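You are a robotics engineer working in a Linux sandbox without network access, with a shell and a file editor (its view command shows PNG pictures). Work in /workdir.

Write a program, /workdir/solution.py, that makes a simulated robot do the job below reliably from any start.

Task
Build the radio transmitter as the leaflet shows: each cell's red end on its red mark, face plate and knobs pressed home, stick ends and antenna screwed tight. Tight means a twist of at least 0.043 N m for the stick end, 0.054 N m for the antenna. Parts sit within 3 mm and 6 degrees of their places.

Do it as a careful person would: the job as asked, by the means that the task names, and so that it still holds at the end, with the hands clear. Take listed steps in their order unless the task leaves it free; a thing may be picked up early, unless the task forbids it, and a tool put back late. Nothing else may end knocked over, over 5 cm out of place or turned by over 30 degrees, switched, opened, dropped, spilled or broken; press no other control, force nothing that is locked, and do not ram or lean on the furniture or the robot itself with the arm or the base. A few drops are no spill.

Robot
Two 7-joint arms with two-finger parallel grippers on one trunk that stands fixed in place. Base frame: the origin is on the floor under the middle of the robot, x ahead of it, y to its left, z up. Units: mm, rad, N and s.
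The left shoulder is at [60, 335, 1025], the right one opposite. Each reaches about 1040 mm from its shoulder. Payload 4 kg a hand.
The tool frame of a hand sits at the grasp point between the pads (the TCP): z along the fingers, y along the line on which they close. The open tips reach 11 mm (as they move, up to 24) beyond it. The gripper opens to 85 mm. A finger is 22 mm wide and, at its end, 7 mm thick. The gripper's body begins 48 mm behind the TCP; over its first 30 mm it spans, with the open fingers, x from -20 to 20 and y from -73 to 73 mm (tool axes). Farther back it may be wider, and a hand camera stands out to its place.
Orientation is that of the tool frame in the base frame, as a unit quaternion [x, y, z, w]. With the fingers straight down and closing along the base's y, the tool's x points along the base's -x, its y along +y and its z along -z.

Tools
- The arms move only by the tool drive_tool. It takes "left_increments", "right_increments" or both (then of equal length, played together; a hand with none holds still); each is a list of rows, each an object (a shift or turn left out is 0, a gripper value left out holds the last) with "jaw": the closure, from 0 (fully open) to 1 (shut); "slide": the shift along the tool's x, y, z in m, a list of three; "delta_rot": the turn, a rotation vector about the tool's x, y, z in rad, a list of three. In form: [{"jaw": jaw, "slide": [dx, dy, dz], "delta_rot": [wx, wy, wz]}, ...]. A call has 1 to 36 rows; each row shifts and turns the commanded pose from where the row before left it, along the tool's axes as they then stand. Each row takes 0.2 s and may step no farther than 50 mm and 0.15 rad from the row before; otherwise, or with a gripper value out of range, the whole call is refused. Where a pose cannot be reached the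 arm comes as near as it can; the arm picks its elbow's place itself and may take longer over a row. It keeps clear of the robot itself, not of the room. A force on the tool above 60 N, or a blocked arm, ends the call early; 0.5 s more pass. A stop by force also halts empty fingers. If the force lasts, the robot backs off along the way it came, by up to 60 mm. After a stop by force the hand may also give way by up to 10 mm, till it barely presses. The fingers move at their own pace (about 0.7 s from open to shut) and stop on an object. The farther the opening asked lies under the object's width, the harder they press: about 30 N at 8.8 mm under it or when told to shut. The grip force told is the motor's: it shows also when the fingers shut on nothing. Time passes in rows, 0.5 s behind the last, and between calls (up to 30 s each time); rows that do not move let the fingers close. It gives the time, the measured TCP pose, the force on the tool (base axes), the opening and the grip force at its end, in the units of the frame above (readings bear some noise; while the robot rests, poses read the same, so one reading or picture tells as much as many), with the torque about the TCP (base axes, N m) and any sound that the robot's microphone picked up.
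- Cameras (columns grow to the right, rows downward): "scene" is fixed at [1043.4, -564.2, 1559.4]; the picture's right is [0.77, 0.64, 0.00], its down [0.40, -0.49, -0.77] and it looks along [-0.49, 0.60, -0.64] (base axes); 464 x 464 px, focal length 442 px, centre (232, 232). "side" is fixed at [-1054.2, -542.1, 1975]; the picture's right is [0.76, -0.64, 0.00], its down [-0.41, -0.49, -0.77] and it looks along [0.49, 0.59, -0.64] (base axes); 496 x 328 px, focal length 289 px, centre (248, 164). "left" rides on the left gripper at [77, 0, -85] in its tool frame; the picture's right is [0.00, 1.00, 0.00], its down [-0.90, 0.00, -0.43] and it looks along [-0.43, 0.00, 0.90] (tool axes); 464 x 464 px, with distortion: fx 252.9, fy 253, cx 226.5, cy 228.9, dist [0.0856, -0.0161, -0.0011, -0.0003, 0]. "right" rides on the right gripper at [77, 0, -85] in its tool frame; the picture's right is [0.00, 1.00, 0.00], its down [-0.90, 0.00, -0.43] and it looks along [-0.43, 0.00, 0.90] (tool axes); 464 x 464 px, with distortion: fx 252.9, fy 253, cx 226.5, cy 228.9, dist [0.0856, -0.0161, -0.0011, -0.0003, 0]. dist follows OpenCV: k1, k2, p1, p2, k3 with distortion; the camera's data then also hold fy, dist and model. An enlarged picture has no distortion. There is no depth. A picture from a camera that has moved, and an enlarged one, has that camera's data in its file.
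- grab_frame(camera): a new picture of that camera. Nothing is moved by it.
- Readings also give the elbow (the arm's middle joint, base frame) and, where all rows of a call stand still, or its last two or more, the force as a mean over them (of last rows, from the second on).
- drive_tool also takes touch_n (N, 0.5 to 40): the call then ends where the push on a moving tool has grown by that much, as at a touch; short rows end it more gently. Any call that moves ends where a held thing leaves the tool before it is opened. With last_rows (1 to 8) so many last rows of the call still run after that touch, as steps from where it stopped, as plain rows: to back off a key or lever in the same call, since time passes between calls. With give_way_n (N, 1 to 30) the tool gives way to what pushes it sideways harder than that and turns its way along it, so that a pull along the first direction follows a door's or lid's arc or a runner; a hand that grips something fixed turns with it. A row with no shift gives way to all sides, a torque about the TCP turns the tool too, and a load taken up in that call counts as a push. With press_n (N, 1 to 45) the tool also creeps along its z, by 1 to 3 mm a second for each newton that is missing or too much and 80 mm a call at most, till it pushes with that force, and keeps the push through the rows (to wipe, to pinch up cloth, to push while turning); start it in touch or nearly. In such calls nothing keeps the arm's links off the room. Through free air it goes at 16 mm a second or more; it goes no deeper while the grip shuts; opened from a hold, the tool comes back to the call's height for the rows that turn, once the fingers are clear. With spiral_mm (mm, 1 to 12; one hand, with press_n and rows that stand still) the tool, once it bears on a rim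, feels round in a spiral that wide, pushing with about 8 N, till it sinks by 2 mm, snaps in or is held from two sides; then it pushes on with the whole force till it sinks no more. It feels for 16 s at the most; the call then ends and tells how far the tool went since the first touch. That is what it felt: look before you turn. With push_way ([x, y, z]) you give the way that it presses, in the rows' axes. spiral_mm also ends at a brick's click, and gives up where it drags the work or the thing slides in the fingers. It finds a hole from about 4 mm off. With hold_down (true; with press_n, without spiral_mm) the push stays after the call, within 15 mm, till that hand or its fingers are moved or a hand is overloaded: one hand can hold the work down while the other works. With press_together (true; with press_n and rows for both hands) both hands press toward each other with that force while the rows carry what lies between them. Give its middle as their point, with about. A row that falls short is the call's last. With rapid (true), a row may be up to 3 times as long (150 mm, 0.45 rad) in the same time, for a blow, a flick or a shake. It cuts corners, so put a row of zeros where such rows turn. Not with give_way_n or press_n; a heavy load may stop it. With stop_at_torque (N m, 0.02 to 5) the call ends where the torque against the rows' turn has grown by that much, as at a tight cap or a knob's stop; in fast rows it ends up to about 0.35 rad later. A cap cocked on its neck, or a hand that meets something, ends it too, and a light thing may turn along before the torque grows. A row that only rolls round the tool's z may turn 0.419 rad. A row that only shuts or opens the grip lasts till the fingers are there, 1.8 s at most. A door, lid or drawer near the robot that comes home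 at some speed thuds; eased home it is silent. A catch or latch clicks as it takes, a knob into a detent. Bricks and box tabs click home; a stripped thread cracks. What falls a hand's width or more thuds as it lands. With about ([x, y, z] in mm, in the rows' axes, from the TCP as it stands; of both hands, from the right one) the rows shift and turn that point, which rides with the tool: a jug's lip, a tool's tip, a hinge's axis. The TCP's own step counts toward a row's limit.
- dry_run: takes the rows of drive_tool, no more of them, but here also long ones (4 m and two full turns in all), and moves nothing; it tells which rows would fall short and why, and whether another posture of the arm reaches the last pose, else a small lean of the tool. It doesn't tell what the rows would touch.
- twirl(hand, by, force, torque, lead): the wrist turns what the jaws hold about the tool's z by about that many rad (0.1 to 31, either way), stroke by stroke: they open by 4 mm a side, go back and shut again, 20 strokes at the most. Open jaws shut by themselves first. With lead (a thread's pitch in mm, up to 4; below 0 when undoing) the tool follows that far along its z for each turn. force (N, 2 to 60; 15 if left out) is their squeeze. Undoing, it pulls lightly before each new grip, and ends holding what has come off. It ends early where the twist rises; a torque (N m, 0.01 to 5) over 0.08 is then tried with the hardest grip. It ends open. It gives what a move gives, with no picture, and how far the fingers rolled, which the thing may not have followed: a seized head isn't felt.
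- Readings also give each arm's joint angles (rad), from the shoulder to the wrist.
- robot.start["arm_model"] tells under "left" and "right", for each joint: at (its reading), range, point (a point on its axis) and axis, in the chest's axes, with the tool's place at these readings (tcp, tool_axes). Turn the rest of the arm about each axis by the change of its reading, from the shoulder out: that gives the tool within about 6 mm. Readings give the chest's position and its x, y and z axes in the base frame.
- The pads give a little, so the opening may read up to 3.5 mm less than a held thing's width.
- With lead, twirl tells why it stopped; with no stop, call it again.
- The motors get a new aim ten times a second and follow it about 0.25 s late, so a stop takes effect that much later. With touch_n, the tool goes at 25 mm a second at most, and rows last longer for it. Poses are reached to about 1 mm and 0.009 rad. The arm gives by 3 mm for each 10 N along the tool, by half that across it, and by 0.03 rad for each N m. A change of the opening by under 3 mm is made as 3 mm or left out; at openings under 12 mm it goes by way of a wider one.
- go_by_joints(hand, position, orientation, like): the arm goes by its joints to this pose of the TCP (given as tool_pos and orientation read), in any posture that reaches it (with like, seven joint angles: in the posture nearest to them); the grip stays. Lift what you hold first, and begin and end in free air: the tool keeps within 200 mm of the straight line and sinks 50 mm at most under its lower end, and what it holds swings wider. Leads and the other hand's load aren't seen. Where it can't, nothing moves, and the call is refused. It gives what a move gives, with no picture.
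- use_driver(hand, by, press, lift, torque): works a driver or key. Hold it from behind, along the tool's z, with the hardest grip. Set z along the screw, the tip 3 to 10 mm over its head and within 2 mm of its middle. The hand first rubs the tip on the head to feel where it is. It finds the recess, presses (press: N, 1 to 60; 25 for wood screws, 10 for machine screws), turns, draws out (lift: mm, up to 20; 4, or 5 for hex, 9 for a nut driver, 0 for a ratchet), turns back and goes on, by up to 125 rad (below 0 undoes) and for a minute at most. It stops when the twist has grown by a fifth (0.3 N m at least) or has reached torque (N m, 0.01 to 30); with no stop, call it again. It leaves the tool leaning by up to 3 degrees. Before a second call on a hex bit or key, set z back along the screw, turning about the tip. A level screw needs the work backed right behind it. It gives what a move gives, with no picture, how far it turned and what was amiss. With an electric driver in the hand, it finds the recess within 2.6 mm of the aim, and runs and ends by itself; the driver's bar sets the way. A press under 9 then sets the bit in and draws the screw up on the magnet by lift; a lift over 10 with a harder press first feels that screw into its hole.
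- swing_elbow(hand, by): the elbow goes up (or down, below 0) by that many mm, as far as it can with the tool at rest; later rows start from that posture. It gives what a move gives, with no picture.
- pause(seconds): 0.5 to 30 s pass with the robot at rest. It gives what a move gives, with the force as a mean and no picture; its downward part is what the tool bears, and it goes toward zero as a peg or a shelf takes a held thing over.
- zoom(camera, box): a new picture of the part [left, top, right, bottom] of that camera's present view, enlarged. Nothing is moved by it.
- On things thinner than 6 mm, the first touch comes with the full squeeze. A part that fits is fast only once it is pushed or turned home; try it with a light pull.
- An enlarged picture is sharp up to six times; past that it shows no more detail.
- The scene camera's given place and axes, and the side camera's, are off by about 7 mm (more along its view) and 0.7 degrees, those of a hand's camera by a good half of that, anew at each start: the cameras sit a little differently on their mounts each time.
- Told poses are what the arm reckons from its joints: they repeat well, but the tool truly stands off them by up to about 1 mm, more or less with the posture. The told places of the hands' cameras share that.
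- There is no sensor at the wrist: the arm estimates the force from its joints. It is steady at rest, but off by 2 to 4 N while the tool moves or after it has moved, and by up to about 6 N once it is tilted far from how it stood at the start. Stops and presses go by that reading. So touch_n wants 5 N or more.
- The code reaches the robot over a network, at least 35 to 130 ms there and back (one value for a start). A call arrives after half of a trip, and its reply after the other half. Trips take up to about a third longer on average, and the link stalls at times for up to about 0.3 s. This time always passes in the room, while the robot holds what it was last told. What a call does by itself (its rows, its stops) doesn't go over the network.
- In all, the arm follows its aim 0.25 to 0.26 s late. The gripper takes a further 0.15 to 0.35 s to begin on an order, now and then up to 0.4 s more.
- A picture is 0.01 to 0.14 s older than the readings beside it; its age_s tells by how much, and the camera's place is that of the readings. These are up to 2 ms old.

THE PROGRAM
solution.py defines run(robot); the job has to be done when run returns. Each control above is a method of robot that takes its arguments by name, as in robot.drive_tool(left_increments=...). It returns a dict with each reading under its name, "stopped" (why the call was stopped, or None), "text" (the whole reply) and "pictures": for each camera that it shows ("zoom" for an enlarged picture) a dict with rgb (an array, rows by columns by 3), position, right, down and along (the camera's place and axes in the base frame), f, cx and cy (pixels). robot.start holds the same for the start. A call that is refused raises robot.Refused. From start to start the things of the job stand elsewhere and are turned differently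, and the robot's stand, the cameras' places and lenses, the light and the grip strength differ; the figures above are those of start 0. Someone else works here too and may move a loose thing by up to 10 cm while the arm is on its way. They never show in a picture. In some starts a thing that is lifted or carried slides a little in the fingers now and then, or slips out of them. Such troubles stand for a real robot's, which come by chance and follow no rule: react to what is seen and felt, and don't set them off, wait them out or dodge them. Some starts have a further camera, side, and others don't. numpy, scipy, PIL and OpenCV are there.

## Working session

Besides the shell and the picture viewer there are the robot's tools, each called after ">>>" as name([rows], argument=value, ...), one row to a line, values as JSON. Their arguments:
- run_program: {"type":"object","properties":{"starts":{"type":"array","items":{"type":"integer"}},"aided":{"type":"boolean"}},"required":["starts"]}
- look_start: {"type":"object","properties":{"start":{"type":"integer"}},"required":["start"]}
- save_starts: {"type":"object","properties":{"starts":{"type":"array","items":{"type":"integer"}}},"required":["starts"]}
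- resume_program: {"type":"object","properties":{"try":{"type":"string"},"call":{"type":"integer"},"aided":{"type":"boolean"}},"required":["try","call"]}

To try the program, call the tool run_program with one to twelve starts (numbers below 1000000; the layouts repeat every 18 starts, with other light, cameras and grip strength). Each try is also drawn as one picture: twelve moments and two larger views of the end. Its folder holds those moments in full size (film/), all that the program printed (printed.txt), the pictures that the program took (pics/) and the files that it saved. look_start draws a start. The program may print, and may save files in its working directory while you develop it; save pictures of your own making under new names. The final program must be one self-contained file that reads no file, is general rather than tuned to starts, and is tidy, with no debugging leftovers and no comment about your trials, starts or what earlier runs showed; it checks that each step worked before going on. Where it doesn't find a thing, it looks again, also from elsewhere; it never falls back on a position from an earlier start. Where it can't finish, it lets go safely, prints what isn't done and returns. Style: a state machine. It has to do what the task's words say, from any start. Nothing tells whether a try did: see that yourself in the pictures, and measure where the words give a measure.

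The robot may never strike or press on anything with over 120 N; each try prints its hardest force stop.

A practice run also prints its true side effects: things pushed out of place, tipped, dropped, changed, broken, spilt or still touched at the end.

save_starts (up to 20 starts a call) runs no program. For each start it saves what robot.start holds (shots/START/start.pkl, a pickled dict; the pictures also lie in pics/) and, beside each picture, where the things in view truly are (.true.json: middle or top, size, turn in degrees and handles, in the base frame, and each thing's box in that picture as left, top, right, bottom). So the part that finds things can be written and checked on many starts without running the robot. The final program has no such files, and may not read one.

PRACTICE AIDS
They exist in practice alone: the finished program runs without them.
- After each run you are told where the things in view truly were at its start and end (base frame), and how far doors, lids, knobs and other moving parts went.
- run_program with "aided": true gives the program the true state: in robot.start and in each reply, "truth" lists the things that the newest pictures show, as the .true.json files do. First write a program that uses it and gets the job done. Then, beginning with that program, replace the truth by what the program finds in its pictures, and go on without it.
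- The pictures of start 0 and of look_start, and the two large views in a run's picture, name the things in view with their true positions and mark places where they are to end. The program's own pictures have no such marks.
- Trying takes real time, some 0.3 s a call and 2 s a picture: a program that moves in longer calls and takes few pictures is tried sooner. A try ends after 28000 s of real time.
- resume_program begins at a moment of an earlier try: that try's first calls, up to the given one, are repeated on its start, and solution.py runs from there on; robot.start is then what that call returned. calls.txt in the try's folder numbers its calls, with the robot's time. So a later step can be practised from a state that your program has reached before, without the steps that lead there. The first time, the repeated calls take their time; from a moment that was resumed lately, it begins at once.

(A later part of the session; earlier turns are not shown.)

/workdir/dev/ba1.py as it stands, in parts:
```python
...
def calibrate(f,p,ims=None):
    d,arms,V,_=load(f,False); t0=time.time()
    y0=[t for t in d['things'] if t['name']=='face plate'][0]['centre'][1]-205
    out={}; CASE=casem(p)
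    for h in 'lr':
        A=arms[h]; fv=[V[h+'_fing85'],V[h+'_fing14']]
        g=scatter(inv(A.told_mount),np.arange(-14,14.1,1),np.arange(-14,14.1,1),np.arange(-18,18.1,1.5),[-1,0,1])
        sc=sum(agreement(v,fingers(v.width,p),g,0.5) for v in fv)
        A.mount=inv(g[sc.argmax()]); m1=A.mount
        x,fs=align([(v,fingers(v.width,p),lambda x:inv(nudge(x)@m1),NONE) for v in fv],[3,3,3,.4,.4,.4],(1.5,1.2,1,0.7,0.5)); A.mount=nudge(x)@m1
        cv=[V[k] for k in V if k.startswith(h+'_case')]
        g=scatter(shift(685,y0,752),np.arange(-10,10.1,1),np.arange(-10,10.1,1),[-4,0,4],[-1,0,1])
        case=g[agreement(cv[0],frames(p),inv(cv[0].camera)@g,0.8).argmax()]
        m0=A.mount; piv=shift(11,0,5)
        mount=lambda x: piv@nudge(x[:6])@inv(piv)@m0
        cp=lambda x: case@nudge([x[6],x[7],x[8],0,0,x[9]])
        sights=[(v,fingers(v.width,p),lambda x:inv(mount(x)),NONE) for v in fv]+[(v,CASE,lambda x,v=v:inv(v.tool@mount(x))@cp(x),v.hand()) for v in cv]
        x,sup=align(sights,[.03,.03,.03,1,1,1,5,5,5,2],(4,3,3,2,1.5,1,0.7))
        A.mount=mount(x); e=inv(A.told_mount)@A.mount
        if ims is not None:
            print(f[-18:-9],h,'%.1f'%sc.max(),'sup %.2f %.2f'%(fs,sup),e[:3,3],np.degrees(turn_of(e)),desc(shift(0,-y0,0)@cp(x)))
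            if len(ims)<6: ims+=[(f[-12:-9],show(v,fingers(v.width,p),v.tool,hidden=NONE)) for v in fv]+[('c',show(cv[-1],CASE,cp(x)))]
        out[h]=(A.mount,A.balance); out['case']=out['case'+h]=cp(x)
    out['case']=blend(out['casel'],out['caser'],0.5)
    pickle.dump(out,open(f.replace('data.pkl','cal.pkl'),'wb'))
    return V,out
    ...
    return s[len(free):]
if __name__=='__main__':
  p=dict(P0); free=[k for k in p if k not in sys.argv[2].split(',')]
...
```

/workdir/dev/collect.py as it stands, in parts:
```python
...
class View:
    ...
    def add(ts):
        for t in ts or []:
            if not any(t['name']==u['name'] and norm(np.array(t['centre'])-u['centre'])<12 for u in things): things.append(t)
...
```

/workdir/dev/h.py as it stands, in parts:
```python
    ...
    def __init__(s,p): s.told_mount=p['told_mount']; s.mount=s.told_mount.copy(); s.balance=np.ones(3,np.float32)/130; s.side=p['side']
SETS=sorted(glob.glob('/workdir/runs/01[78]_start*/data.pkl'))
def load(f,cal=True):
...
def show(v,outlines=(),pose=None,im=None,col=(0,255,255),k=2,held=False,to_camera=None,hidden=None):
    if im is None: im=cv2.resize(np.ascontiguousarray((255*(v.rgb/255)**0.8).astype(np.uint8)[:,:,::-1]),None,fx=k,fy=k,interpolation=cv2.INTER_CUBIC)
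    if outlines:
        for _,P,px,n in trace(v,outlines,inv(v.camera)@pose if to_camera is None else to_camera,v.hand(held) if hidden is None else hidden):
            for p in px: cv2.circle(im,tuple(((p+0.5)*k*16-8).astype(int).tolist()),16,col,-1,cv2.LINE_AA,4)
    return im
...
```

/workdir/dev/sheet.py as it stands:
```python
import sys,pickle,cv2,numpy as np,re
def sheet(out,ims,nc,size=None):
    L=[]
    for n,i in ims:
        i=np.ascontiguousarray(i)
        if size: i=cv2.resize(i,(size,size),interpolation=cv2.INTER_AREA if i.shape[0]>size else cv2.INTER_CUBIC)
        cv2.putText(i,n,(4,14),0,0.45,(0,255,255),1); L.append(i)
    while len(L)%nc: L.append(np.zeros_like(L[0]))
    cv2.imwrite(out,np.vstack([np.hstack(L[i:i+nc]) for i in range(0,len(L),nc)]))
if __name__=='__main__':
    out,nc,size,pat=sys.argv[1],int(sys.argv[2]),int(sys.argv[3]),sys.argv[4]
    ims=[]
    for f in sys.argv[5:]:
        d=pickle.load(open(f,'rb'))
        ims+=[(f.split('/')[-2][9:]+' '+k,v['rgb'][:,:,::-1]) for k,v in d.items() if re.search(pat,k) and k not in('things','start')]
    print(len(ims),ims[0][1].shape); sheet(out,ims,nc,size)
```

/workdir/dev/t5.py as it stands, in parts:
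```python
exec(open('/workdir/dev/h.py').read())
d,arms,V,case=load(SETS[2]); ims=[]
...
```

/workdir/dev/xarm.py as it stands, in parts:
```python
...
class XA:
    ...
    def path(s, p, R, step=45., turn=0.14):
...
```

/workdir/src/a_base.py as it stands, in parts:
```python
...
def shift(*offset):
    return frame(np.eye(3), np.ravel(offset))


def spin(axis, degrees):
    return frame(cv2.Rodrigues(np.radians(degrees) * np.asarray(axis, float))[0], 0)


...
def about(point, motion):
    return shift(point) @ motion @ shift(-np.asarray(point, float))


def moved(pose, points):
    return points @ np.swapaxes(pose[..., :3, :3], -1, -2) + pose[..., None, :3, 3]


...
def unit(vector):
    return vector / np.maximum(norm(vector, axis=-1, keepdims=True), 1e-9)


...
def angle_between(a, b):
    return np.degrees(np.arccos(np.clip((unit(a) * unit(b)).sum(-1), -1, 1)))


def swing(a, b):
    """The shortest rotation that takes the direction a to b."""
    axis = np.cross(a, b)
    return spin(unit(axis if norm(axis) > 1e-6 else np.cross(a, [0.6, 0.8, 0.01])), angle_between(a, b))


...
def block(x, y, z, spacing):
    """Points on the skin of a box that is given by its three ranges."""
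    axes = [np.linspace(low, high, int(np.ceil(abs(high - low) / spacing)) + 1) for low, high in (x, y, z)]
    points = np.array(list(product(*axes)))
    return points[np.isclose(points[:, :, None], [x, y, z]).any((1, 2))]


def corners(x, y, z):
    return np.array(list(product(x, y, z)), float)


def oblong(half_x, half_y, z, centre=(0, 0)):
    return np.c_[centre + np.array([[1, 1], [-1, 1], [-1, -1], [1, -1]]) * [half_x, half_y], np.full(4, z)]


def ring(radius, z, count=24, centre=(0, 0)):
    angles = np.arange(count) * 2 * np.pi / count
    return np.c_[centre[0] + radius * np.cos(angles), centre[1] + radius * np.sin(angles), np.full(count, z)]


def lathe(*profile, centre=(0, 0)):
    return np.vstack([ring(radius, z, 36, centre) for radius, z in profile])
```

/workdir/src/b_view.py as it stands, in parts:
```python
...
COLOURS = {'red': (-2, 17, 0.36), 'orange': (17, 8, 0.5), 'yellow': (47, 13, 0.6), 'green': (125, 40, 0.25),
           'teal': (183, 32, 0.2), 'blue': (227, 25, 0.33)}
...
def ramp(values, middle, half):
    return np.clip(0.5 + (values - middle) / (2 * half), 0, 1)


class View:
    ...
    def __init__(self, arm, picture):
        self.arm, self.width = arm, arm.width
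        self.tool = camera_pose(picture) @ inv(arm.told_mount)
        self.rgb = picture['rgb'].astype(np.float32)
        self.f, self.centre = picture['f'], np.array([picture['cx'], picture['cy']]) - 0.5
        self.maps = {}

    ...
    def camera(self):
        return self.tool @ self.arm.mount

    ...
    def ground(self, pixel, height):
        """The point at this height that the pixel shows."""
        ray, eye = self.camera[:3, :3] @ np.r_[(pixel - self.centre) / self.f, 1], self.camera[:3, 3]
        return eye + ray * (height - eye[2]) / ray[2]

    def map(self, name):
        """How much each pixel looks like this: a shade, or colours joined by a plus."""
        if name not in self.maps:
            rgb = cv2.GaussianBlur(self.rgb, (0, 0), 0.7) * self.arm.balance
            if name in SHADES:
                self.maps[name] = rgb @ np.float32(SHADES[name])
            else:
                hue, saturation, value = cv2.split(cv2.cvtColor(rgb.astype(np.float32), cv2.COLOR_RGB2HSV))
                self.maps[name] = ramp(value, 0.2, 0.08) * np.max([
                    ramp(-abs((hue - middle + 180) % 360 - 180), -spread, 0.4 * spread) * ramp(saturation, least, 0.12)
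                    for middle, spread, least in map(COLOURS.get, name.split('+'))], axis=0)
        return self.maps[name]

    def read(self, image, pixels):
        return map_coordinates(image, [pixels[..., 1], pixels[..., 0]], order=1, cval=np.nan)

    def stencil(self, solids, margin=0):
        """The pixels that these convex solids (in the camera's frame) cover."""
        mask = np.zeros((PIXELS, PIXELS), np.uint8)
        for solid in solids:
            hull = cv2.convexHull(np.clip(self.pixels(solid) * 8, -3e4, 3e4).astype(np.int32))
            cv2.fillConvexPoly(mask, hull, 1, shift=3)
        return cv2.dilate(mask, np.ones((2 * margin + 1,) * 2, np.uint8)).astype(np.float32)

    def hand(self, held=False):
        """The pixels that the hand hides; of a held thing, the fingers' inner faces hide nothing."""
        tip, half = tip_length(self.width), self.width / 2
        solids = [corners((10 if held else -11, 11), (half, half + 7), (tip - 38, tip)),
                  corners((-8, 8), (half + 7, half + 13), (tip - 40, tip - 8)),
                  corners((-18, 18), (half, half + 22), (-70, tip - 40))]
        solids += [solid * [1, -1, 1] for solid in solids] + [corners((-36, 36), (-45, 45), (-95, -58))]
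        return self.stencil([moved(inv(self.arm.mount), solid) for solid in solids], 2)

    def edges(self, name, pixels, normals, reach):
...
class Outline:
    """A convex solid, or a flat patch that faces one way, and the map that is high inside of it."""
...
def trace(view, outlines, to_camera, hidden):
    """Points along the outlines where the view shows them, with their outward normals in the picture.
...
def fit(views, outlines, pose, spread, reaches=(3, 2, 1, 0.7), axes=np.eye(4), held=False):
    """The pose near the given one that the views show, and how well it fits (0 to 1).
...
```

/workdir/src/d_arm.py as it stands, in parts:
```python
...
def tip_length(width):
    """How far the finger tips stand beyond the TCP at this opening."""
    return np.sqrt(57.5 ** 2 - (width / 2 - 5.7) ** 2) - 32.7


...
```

View /workdir/v/a.png

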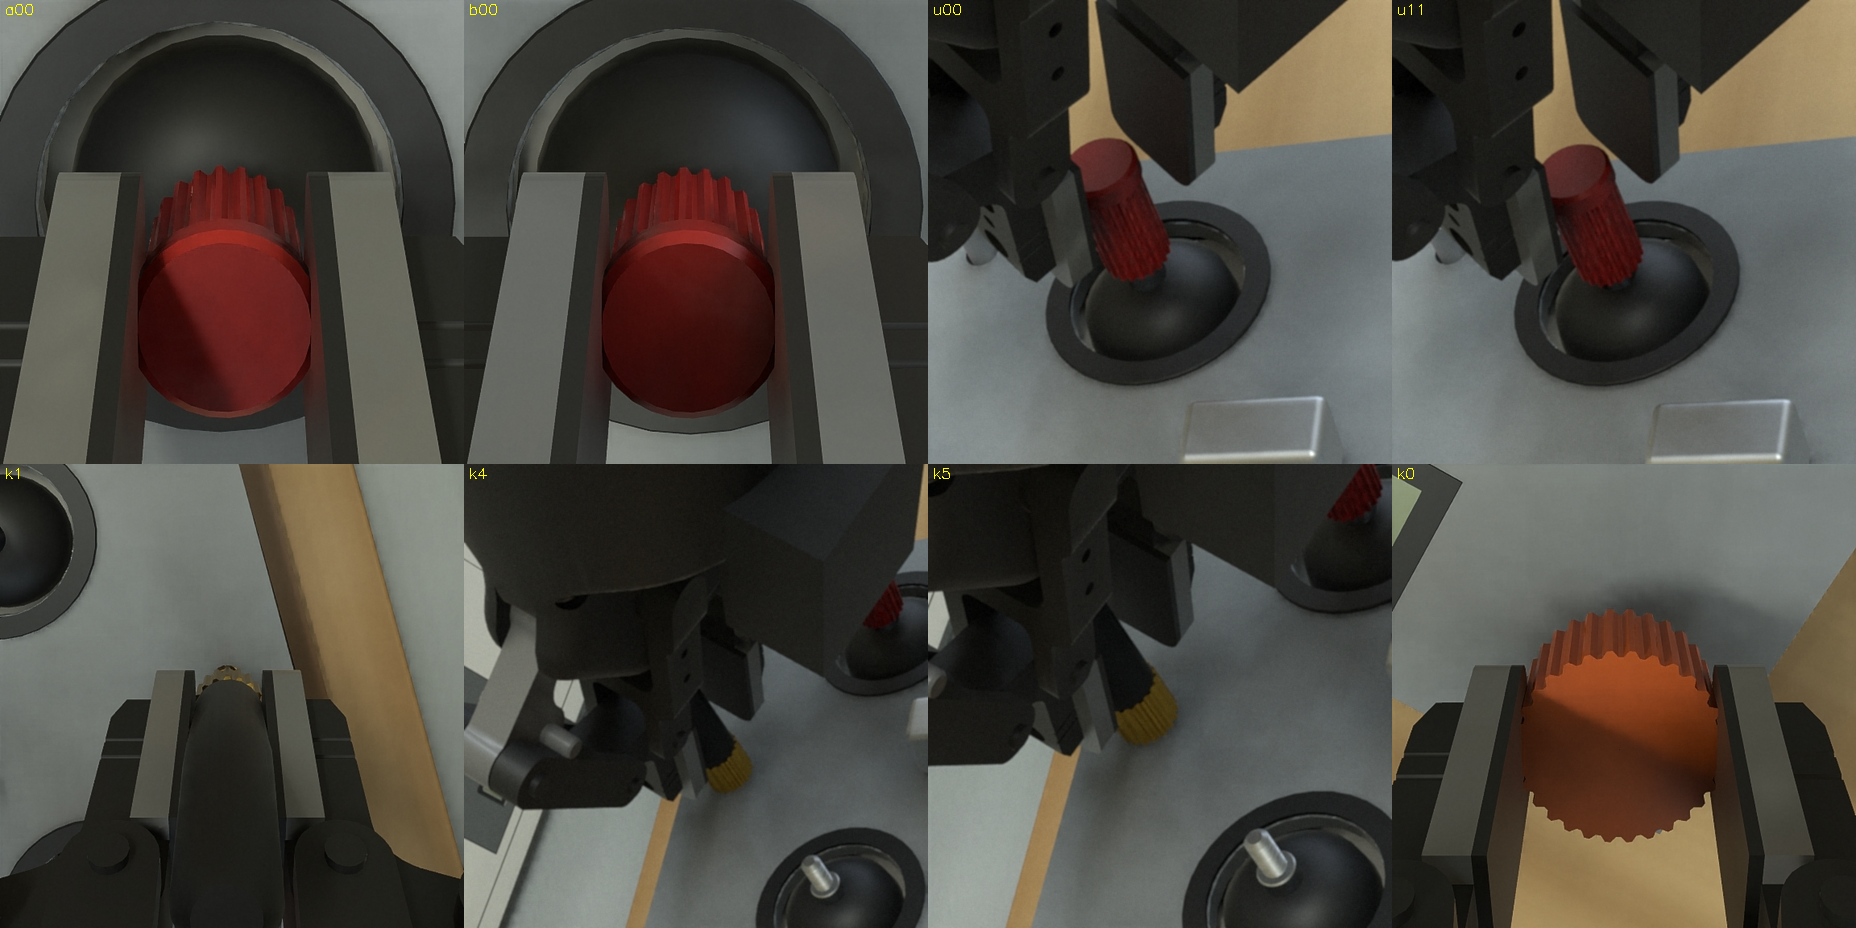

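```bash
cd /workdir; cat > src/c_product.py <<'EOF'
# ---------------------------------------------------------------- the product

UPRIGHT, LYING, FLIPPED = np.eye(4), spin(Y, 90), spin(Y, 180)
ROUND = 24


@dataclass(eq=False)
class Kind:
    name: str
    colour: str             # that of its first solid
    solids: list            # convex point sets
    outlines: list
    widths: tuple           # along x, y, z; 0 where it is not to be gripped
    hold: float             # height of the point that the pads close on
    turns: int              # how many turns about z give the same thing
    entry: float            # how far it sinks into its seat
    rests: tuple = (UPRIGHT, LYING)
    twins: tuple = ()       # turns that leave its silhouette about the same
    mark: Outline = None    # what tells the twins apart
    fastening: str = 'set'
    drop: float = 0.0       # how far over its seat the fingers have to let it go
    thread: tuple = None    # turns to go, pitch
    flutes: tuple = None    # count, radius, lowest and highest z

    def __post_init__(self):
        self.points = np.vstack(self.solids)
        self.middle = (self.points.min(0) + self.points.max(0)) / 2
        self.skin = block(*zip(self.points.min(0), self.points.max(0)), 9)


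@dataclass(eq=False)
class Thing:
    kind: Kind
    pose: np.ndarray
    fitted: bool = False

    @property
    def middle(self):
        return at(self.pose, self.kind.middle)

    @property
    def solids(self):
        return [moved(self.pose, solid) for solid in self.kind.solids]


def module(name, colour, half, height, face, long_axis):
    body = corners((-half[0], half[0]), (-half[1], half[1]), (0, height))
    return Kind(name, colour, [body], [Outline(body, colour)], (2 * half[0], 2 * half[1], height), height - 4, 2, 10,
                rests=(UPRIGHT, swing(long_axis, Z)), twins=tuple(spin(long_axis, turn) for turn in (90, 180, 270)),
                mark=Outline(oblong(*face, height), 'either', Z))


def knob(name, colour, radius, height):
    body = lathe((radius, 0), (radius, height))
    return Kind(name, colour, [body], [Outline(body, colour)], (2 * radius, 2 * radius, height), 10, ROUND, 9.5,
                twins=(FLIPPED,), mark=Outline(ring(3.2, 0), 'either', -Z), fastening='press')


def make_gimbal():
    dome = lathe((17.5, 27), (16, 31), (12, 35), (5, 38))
    body, stud = corners((-21, 21), (-21, 21), (0, 27)), lathe((2.5, 42), (2.5, 53))
    outlines = [Outline(oblong(20.7, 20.7, 27), 'pale', Z), Outline(dome, 'dark'), Outline(stud, 'either')]
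    return Kind('stick gimbal', 'black', [dome, body, stud], outlines, (42, 42, 0), 20, 4, 10)


def make_cell():
    green, red = lathe((9, 0), (9, 53)), lathe((9, 53), (9, 64))
    outlines = [Outline(green, 'green', keep=lambda p: p[:, 2] < 52), Outline(red, 'red', keep=lambda p: p[:, 2] > 54)]
    return Kind('cell', 'green', [green, red], outlines, (18, 18, 0), 32.5, ROUND, 11,
                rests=(LYING,), twins=(FLIPPED,), drop=5)


def make_plate():
    sheet, handle = corners((-90, 90), (-85, 85), (0, 3)), corners((-8.3, 15.7), (-7, 7), (3, 21))
    outlines = [Outline(oblong(90, 85, 3), 'either', Z), Outline(oblong(15, 29, 3, (-65, 5)), 'dark', Z),
                Outline(oblong(10.6, 24.2, 3, (-65, 5)), 'pale', Z)]
    outlines += [Outline(ring(24, 3, 48, (30, y)), 'dark', Z) for y in (-47, 47)]
    return Kind('face plate', None, [sheet, handle], outlines, (0, 14, 0), 14, 1, 15, fastening='press')


def make_stick_end():
    body, cap = lathe((6.4, 0), (6.4, 20)), lathe((7.5, 20), (7.5, 24), (6.6, 25))
    return Kind('stick end', 'red', [body, cap], [Outline(body, 'red'), Outline(cap, 'red')], (15, 15, 25), 22, ROUND, 6,
                rests=(UPRIGHT, spin(Y, 87)), twins=(FLIPPED,), mark=Outline(ring(2.8, 0), 'either', -Z),
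                fastening='screw', thread=(6, 0.8), flutes=(18, 6.2, 3, 17))


def make_antenna():
    rod, base = lathe((6.5, 12), (6.8, 60), (4, 88)), lathe((7, 0), (7, 12))
    return Kind('antenna', 'black', [rod, base], [Outline(rod, 'dark')], (14, 14, 0), 28, ROUND, 8,
                twins=(FLIPPED,), fastening='screw', thread=(3, 1.0), flutes=(18, 6.8, 2, 10))


RADIO = module('radio module', 'yellow', (20, 11), 21, (14, 8), X)
DISPLAY = module('display module', 'blue', (13, 27), 26, (11, 25), Y)
MENU_KNOB, TRIM_KNOB = knob('menu knob', 'orange', 13.3, 16), knob('trim knob', 'teal', 7.8, 17)
GIMBAL, CELL, PLATE, STICK_END, ANTENNA = make_gimbal(), make_cell(), make_plate(), make_stick_end(), make_antenna()

# The frame of the case has its origin in the middle of its underside.
POCKETS = [((29.4, 0), 20.6, 11.6), ((30.2, 47), 21.6, 21.6), ((30.2, -47), 21.6, 21.6), ((-65.1, 5), 13.6, 27.6)]
BAYS = [(-21, 40), (-21, -40)]
POSTS = [(-64, -62.1), (73, 62.1), (73, -62.1)]
AERIAL = (74, 0)
FRAMES = [Outline(oblong(x + rim, y + rim, 14, centre), look, Z)
          for centre, x, y in POCKETS for rim, look in ((3.1, 'pale'), (0, 'dark'))]
CASE = [Outline(corners((-90.1, 90.1), (-85.1, 85.1), (0, 32)), 'dark', keep=lambda p: p[:, 2] > 31.7)] \
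    + FRAMES + [Outline(ring(7, 30.6, 24, centre), 'pale', Z) for centre in POSTS]


def fence(half_x, half_y, thickness, top, centre=(0, 0)):
    """The tops of four walls round an oblong."""
    x, y, half = half_x + thickness / 2, half_y + thickness / 2, thickness / 2
    return [oblong(half, y + half, top, np.add(centre, (side * x, 0))) for side in (-1, 1)] \
        + [oblong(x + half, half, top, np.add(centre, (0, side * y))) for side in (-1, 1)]


CASE_TOPS = [oblong(90, 85, 4), *fence(86, 81, 4, 32), ring(5, 36, 12, AERIAL), ring(3, 47, 12, AERIAL)] \
    + [top for centre, x, y in POCKETS for top in fence(x, y, 3, 14, centre)] \
    + [top for centre in BAYS for top in (oblong(10, 34, 10, centre), *fence(9.6, 33.5, 3, 20.5, centre))] \
    + [ring(radius, z, 12, centre) for centre in POSTS for radius, z in ((7, 31), (3, 47))]
BOARD, TABLE = oblong(145, 300, 0, (-20, 0)), -12
BOARD_TOPS = [BOARD, *fence(92, 87, 8, 12)] \
    + [oblong(22, 2.5, 6, (-115, y + side)) for y in (-199, -261) for side in (-12, 12)] \
    + [oblong(80, 6, 12, (25, 205 + side)) for side in (-62, 62)]


def leaflet(red_ends):
    """The seats in the leaflet's order, as kinds and poses in the case."""
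    radio, *gimbals, display = (shift(*centre, 4) for centre, _, _ in POCKETS)
    cells = [shift(*bay, 19) @ spin(Z, 90 * end) @ LYING @ shift(0, 0, -32.5) for bay, end in zip(BAYS, red_ends)]
    return [(RADIO, radio), *((GIMBAL, pose) for pose in gimbals), *((CELL, pose) for pose in cells),
            (DISPLAY, display), (PLATE, shift(0, 0, 32)), *((STICK_END, pose @ shift(0, 0, 42)) for pose in gimbals),
            *((kind, shift(*post, 37)) for kind, post in zip((MENU_KNOB, TRIM_KNOB, TRIM_KNOB), POSTS)),
            (ANTENNA, shift(*AERIAL, 36))]


def finger_patches(width):
    """The light side of each finger's pad holder: its long edges, its front and its rear."""
    front, sideways = tip_length(width) - 4.2, LYING[:3, :3].T
    patches = []
    for side in (-1, 1):
        y = side * (width / 2 + 4.07)
        patches += [Outline(oblong(15, 2.54, 11, (16 - front, y)) @ sideways, 'pale', X,
                            lambda p: abs(p[:, 2] - front + 16) < 14.9),
                    Outline(oblong(0.2, 2.5, 11, (0.2 - front, y - 0.9 * side)) @ sideways, 'either', X,
                            lambda p: p[:, 2] > front - 0.01),
                    Outline(oblong(0.2, 2, 11, (33.7 - front, y)) @ sideways, 'either', X,
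                            lambda p: p[:, 2] < front - 33.89)]
    return patches


EOF
cat > src/e_bench.py <<'EOF'
# ---------------------------------------------------------------- the bench and what lies on it

GRID = np.array([700, 1000])
LOOSE, FLAT = (8, 8, 4, 10, 10, 25), (4, 4, 0.4, 0.5, 0.5, 10)


def heights_of(tops):
    """A map in the board's frame, one cell a mm, of how high these convex things stand."""
    heights = np.full(GRID, TABLE, np.float32)
    for top in sorted(tops, key=lambda points: points[:, 2].max()):
        cells = np.rint(top[:, :2] + GRID / 2).astype(np.int32)[:, ::-1]
        cv2.fillConvexPoly(heights, cv2.convexHull(np.ascontiguousarray(cells)), float(top[:, 2].max()))
    return heights


def look_up(heights, points):
    cells = np.clip(points[..., :2] + GRID / 2 + 0.5, 0, GRID - 1).astype(int)
    return heights[cells[..., 0], cells[..., 1]]


def blobs(view, colour, hidden):
    """The convex hulls of the patches of this colour."""
    mask = np.uint8(view.map(colour) * (1 - hidden) > 0.35)
    if colour == 'blue':
        mask = cv2.morphologyEx(mask, cv2.MORPH_CLOSE, np.ones((13, 13), np.uint8))
    return [cv2.convexHull(contour) for contour in cv2.findContours(mask, cv2.RETR_LIST, cv2.CHAIN_APPROX_NONE)[0]]


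def mark_evidence(views, thing):
    """1 if the pictures show the thing's mark where its pose puts it, -1 if they don't, 0 if they can't."""
    mark, votes = thing.kind.mark, 0
    for view in views if mark else ():
        to_camera = inv(view.camera) @ thing.pose
        for _, _, pixels, normals in trace(view, [mark], to_camera, view.hand()):
            step = normals * 0.9 * view.f / to_camera[2, 3]
            inside, outside = (np.nan_to_num([view.read(view.rgb[..., i], pixels + side * step).mean() for i in range(3)])
                               for side in (-1, 1))
            if norm(step[0]) > 1.8:
                votes += 1 if norm(inside - outside) > 0.16 * norm(outside) else -1
    return np.sign(votes)


class Bench:
    def __init__(self, case):
        self.case, self.board = case, case
        self.things = []

    def local(self, points):
        return moved(inv(self.board), points)

    def tops(self, things):
        return BOARD_TOPS + [self.local(moved(self.case, top)) for top in CASE_TOPS] \
            + [self.local(solid) for thing in things for solid in thing.solids]

    def floor(self):
        """The heights of all that a small part may lie on."""
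        return heights_of(self.tops([thing for thing in self.things if thing.fitted or thing.kind is PLATE]))

    def level(self, floor, points):
        return self.board[2, 3] + np.median(look_up(floor, self.local(points)))

    def rested(self, kind, turn, eye, point, floor):
        """The pose, turned so, in which the kind rests with its first solid on the ray from the eye to the point."""
        points, centre = moved(turn, kind.points), at(turn, kind.solids[0].mean(0))
        for _ in range(2):
            height = self.level(floor, point + ring(5, 0, 7)) + centre[2] - points[:, 2].min()
            point = eye + (point - eye) * (height - eye[2]) / (point - eye)[2]
        return shift(point - centre) @ turn

    def flattened(self, thing, floor):
        """The pose in which the thing lies flat, if it is near one."""
        kind, up = thing.kind, Z @ thing.pose[:3, :3]
        ups = np.array([Z @ rest[:3, :3] for rest in kind.rests] + [X, Y, Z, -X, -Y, -Z])
        if kind.turns == ROUND and abs(up[2]) < 0.5:
            ups = np.r_[unit(up[:2]), 0][None] * norm(kind.rests[-1][2, :2]) + Z * kind.rests[-1][2, 2]
        up = ups[(ups @ up).argmax()]
        pose = about(thing.middle, swing(thing.pose[:3, :3] @ up, Z)) @ thing.pose
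        sink = self.level(floor, thing.middle + ring(5, 0, 7)) - moved(pose, kind.points)[:, 2].min()
        return shift(0, 0, sink) @ pose if abs(sink) < 3.5 and angle_between(thing.pose[:3, :3] @ up, Z) < 7 else None

    def refine(self, views, thing, floor):
        """The thing as these views show it, lying flat if it can be, and how well it fits."""
        pose, support = fit(views, thing.kind.outlines, thing.pose, LOOSE)
        flat = self.flattened(Thing(thing.kind, pose), floor)
        if flat is not None:
            flat, flat_support = fit(views, thing.kind.outlines, flat, FLAT)
            if flat_support > support - 0.15:
                pose, support = flat, max(support, flat_support)
        return Thing(thing.kind, pose), support

    def recognise(self, views, kind, point, floor):
        """The ways in which a thing of this kind may lie near the point, as scores and things, the best first."""
        guesses, eye = [], views[0].camera[:3, 3]
        for rest in kind.rests:
            period = 360 / kind.turns if rest is UPRIGHT else 180 if kind.twins else 360
            for turn in np.arange(0, period, 18):
                pose = self.rested(kind, spin(Z, turn) @ rest, eye, point, floor)
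                guesses.append(fit(views[:1], kind.outlines, pose, (8, 8, 1, 4, 4, 25), (5, 3, 1.5)))
        guesses.sort(key=lambda guess: -guess[1])
        best = max((self.refine(views, Thing(kind, pose), floor) for pose, _ in guesses[:3]), key=lambda found: found[1])
        twins = [best] + [self.refine(views, Thing(kind, best[0].pose @ about(kind.middle, twin)), floor)
                          for twin in kind.twins if best[1] > 0.3]
        return sorted(((support + 0.3 * mark_evidence(views, thing), support, thing) for thing, support in twins),
                      key=lambda found: -found[0])

    def within_reach(self, point):
        """How far the point lies beyond the board's edge."""
        return norm(np.maximum(abs(self.local(point[None])[0] - BOARD.mean(0)) - np.ptp(BOARD, axis=0) / 2, 0)[:2])

    def notice(self, views, wanted):
        """Brings the list of loose things up to date with these wide pictures; wanted counts each kind."""
        floor = self.floor()
        for kind in (GIMBAL, ANTENNA, CELL, DISPLAY, RADIO, MENU_KNOB, STICK_END, TRIM_KNOB):
            found = []
            for view in views:
                known = [solid for thing in self.things if thing.fitted or thing.kind is not kind for solid in thing.solids]
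                hidden = np.maximum(view.hand(), view.stencil([moved(inv(view.camera), solid) for solid in known], 1))
                for hull in blobs(view, kind.colour, hidden):
                    pixel, size, _ = cv2.minAreaRect(hull)
                    point = view.ground(np.array(pixel), self.board[2, 3] + 8)
                    size = np.sort(size) * at(inv(view.camera), point)[2] / view.f
                    extent = np.sort(np.ptp(kind.solids[0], axis=0))
                    if size[0] < 0.55 * extent[0] or size[0] > 1.9 * extent[1] or size[1] > 1.9 * extent[2] \
                            or self.within_reach(point) > 110 or any(view.read(
                                view.stencil([moved(inv(view.camera), thing.solids[0])], 2), np.array([pixel]))[0] > 0.5
                                for support, thing in found if support > 0.7):
                        continue
                    _, support, thing = max(self.recognise([view], kind, point, floor), key=lambda found: found[1])
                    found.append((support, thing))
            yield kind, found


EOF
python - <<'EOF'
s=open('/workdir/src/b_view.py').read()
s=s.replace('''            else:
                hue, sat''','''            elif name == 'black':
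                self.maps[name] = ramp(-rgb.max(2), -0.5, 0.15)
            else:
                hue, sat''')
s=s.replace('''                self.maps[name] = ramp(value, 0.2, 0.08) * np.max([
                    ramp(-abs((hue - middle + 180) % 360 - 180), -spread, 0.4 * spread) * ramp(saturation, least, 0.12)
                    for middle, spread, least in map(COLOURS.get, name.split('+'))], axis=0)
''','''                middle, spread, least = COLOURS[name]
                self.maps[name] = ramp(value, 0.2, 0.08) * ramp(saturation, least, 0.12) \\
                    * ramp(-abs((hue - middle + 180) % 360 - 180), -spread, 0.4 * spread)
''').replace("a shade, or colours joined by a plus","a shade, a colour, or black")
s=s.replace('''        tip, half = tip_length(self.width), self.width / 2
        solids = [corners((10 if held else -11, 11), (half, half + 7), (tip - 38, tip)),
                  corners((-8, 8), (half + 7, half + 13), (tip - 40, tip - 8)),
                  corners((-18, 18), (half, half + 22), (-70, tip - 40))]
        solids += [solid * [1, -1, 1] for solid in solids] + [corners((-36, 36), (-45, 45), (-95, -58))]
        return self.stencil([moved(inv(self.arm.mount), solid) for solid in solids], 2)
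''','''        if held not in self.hands:
            tip, half = tip_length(self.width) - 3.5, self.width / 2
            solids = [corners((10 if held else -11, 11), (half, half + 7), (tip - 35, tip)),
                      corners((-8, 8), (half + 7, half + 13), (tip - 40, tip - 8)),
                      corners((-18, 18), (half + 1, half + 16), (-70, tip - 44))]
            solids += [solid * [1, -1, 1] for solid in solids] + [corners((-36, 36), (-45, 45), (-95, -64))]
            self.hands[held] = self.stencil([moved(inv(self.arm.mount), solid) for solid in solids], 2)
        return self.hands[held]
''').replace("self.maps = {}","self.maps, self.hands = {}, {}")
open('/workdir/src/b_view.py','w').write(s)
EOF
cat > dev/t6.py <<'EOF'
exec(open('/workdir/dev/h.py').read())
KN=dict(radio=RADIO,display=DISPLAY,menu=MENU_KNOB,trim=TRIM_KNOB,gimbal=GIMBAL,cell=CELL,end=STICK_END,antenna=ANTENNA,plate=PLATE)
def groups(V):
    G={}
    for k,v in V.items():
        if v.thing: G.setdefault(k.split('_')[0],[]).append(v)
    return G
if __name__=='__main__':
  ims=[]; R={}
  for f in SETS:
    d,arms,V,case=load(f); c=pickle.load(open(f.replace('data.pkl','cal.pkl'),'rb'))
    for n,vs in groups(V).items():
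        if not any(n.startswith(a) for a in sys.argv[1].split(',')): continue
        B=Bench(c['case'+vs[0].arm.side[0]]); fl=B.floor(); kind=KN[n[:-1]]; t=vs[0].thing; t0=time.time()
        if kind is PLATE: th=Thing(kind,shift(0,205,12)@B.case@shift(25,0,0)); res=[(0,)+B.refine(vs,th,fl)[::-1]]
        else:
            P=np.array(t['centre'])+([0,0,6] if kind in(GIMBAL,ANTENNA) else 0)
            res=B.recognise(vs,kind,P,fl)
        th=res[0][2]; R[f,n]=th.pose
        off=B.case[:3,3]-[685,[x for x in d['things'] if x['name']=='face plate'][0]['centre'][1]-205,752]
        print(f[-11:-9],n,' '.join('%.2f/%.2f'%r[:2] for r in res),'err',th.middle-off-t['centre'],'tilt %.0f (%d)'%(angle_between(th.pose[:3,2],Z),t['tilt']),'%.1fs'%(time.time()-t0))
        ims.append((f[-11:-9]+n,show(vs[-1],kind.outlines+([kind.mark] if kind.mark else []),th.pose,k=2)[150:778,150:778] if kind is not PLATE else show(vs[-1],kind.outlines,th.pose,k=2)))
  old=pickle.load(open('/workdir/dev/poses.pkl','rb')) if os.path.exists('/workdir/dev/poses.pkl') else {}
  old.update(R); pickle.dump(old,open('/workdir/dev/poses.pkl','wb'))
  sheet('v/a.png',ims[::max(1,len(ims)//int(sys.argv[2]))][:int(sys.argv[2])],5,340)
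EOF
python dev/t6.py gimbal,antenna,plate 15
```

```text
12 plate0 0.00/0.99 err [0.18 0.21 1.98] tilt 0 (0) 0.0s
12 gimbal0 0.68/0.68 err [-0.22 -0.08 -1.5 ] tilt 0 (0) 0.2s
12 gimbal1 0.67/0.67 err [-0.1  -0.22 -1.23] tilt 0 (0) 0.2s
12 antenna0 0.76/0.76 0.55/0.55 err [-0.17  0.04 -0.09] tilt 0 (0) 0.1s
t7 gimbal0 0.53/0.53 err [ 0.18 -0.51 -4.42] tilt 2 (0) 0.1s
t7 plate0 0.00/0.71 err [-0.14  1.05  1.17] tilt 1 (0) 0.0s
t7 gimbal1 0.64/0.64 err [-0.3  -0.01 -3.15] tilt 1 (0) 0.1s
t7 antenna0 0.79/0.79 0.56/0.56 err [ 0.17 -0.54 -0.15] tilt 0 (0) 0.1s
20 plate0 0.00/0.96 err [-0.17  0.07  1.54] tilt 0 (0) 0.0s
20 gimbal0 0.60/0.60 err [-1.04 -0.13 -3.16] tilt 15 (16) 0.1s
20 gimbal1 0.73/0.73 err [-0.35 -0.73 -0.92] tilt 0 (0) 0.1s
20 antenna0 0.77/0.77 0.53/0.53 err [-0.03  0.13  0.01] tilt 0 (0) 0.1s
21 plate0 0.00/0.89 err [-0.39 -0.04  1.58] tilt 1 (0) 0.0s
21 gimbal0 0.57/0.57 err [-0.78  0.33 -3.43] tilt 13 (14) 0.1s
21 gimbal1 0.72/0.72 err [-0.12 -0.44 -1.49] tilt 0 (0) 0.1s
21 antenna0 0.77/0.77 0.53/0.53 err [-0.29  0.23 -0.21] tilt 0 (0) 0.0s
23 plate0 0.00/0.90 err [0.27 0.55 2.14] tilt 1 (0) 0.0s
23 gimbal0 0.67/0.67 err [ 1.07 -0.61 -1.91] tilt 20 (21) 0.1s
23 gimbal1 0.69/0.69 err [-0.26 -0.46 -1.39] tilt 0 (0) 0.1s
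23 antenna0 0.78/0.78 0.56/0.56 err [0.12 0.36 0.3 ] tilt 0 (0) 0.1s
24 plate0 0.00/0.58 err [1.07 0.08 0.71] tilt 0 (0) 0.0s
24 gimbal0 0.70/0.70 err [-0.69 -0.85 -0.67] tilt 0 (0) 0.1s
24 gimbal1 0.43/0.43 err [ 0.04 -1.41 -5.22] tilt 0 (18) 0.1s
24 antenna0 0.76/0.76 0.53/0.53 err [ 1.15 -0.19 -0.11] tilt 0 (0) 0.1s
26 plate0 0.00/0.96 err [-0.41 -0.57  3.31] tilt 0 (0) 0.0s
26 gimbal0 0.60/0.60 err [-1.08  0.01 -2.84] tilt 16 (16) 0.1s
26 gimbal1 0.74/0.74 err [ 0.02  0.05 -1.11] tilt 0 (0) 0.2s
26 antenna0 0.78/0.78 0.54/0.54 err [ 0.3   0.61 -0.06] tilt 0 (0) 0.1s
27 plate0 0.00/0.91 err [0.24 0.26 1.68] tilt 1 (0) 0.0s
27 gimbal0 0.62/0.62 err [-1.74 -0.27 -1.85] tilt 16 (16) 0.1s
27 gimbal1 0.70/0.70 err [-0.37  0.06 -1.32] tilt 0 (0) 0.2s
27 antenna0 0.77/0.77 0.55/0.55 err [-0.36  0.09 -0.04] tilt 0 (0) 0.1s
29 plate0 0.00/0.97 err [-0.14 -0.05  1.81] tilt 0 (0) 0.0s
29 gimbal1 0.73/0.73 err [ 1.17 -1.31 -3.36] tilt 1 (0) 0.1s
29 antenna0 0.78/0.78 0.55/0.55 err [ 1.61 -0.64 -0.23] tilt 0 (0) 0.1s
31 plate0 0.00/0.98 err [0.01 0.08 1.94] tilt 0 (0) 0.0s
31 gimbal0 0.58/0.58 err [-1.08  0.44 -3.9 ] tilt 13 (14) 0.1s
31 gimbal1 0.71/0.71 err [-0.22  0.04 -1.27] tilt 0 (0) 0.1s
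31 antenna0 0.77/0.77 0.55/0.55 err [-0.16  0.16 -0.23] tilt 0 (0) 0.0s
```

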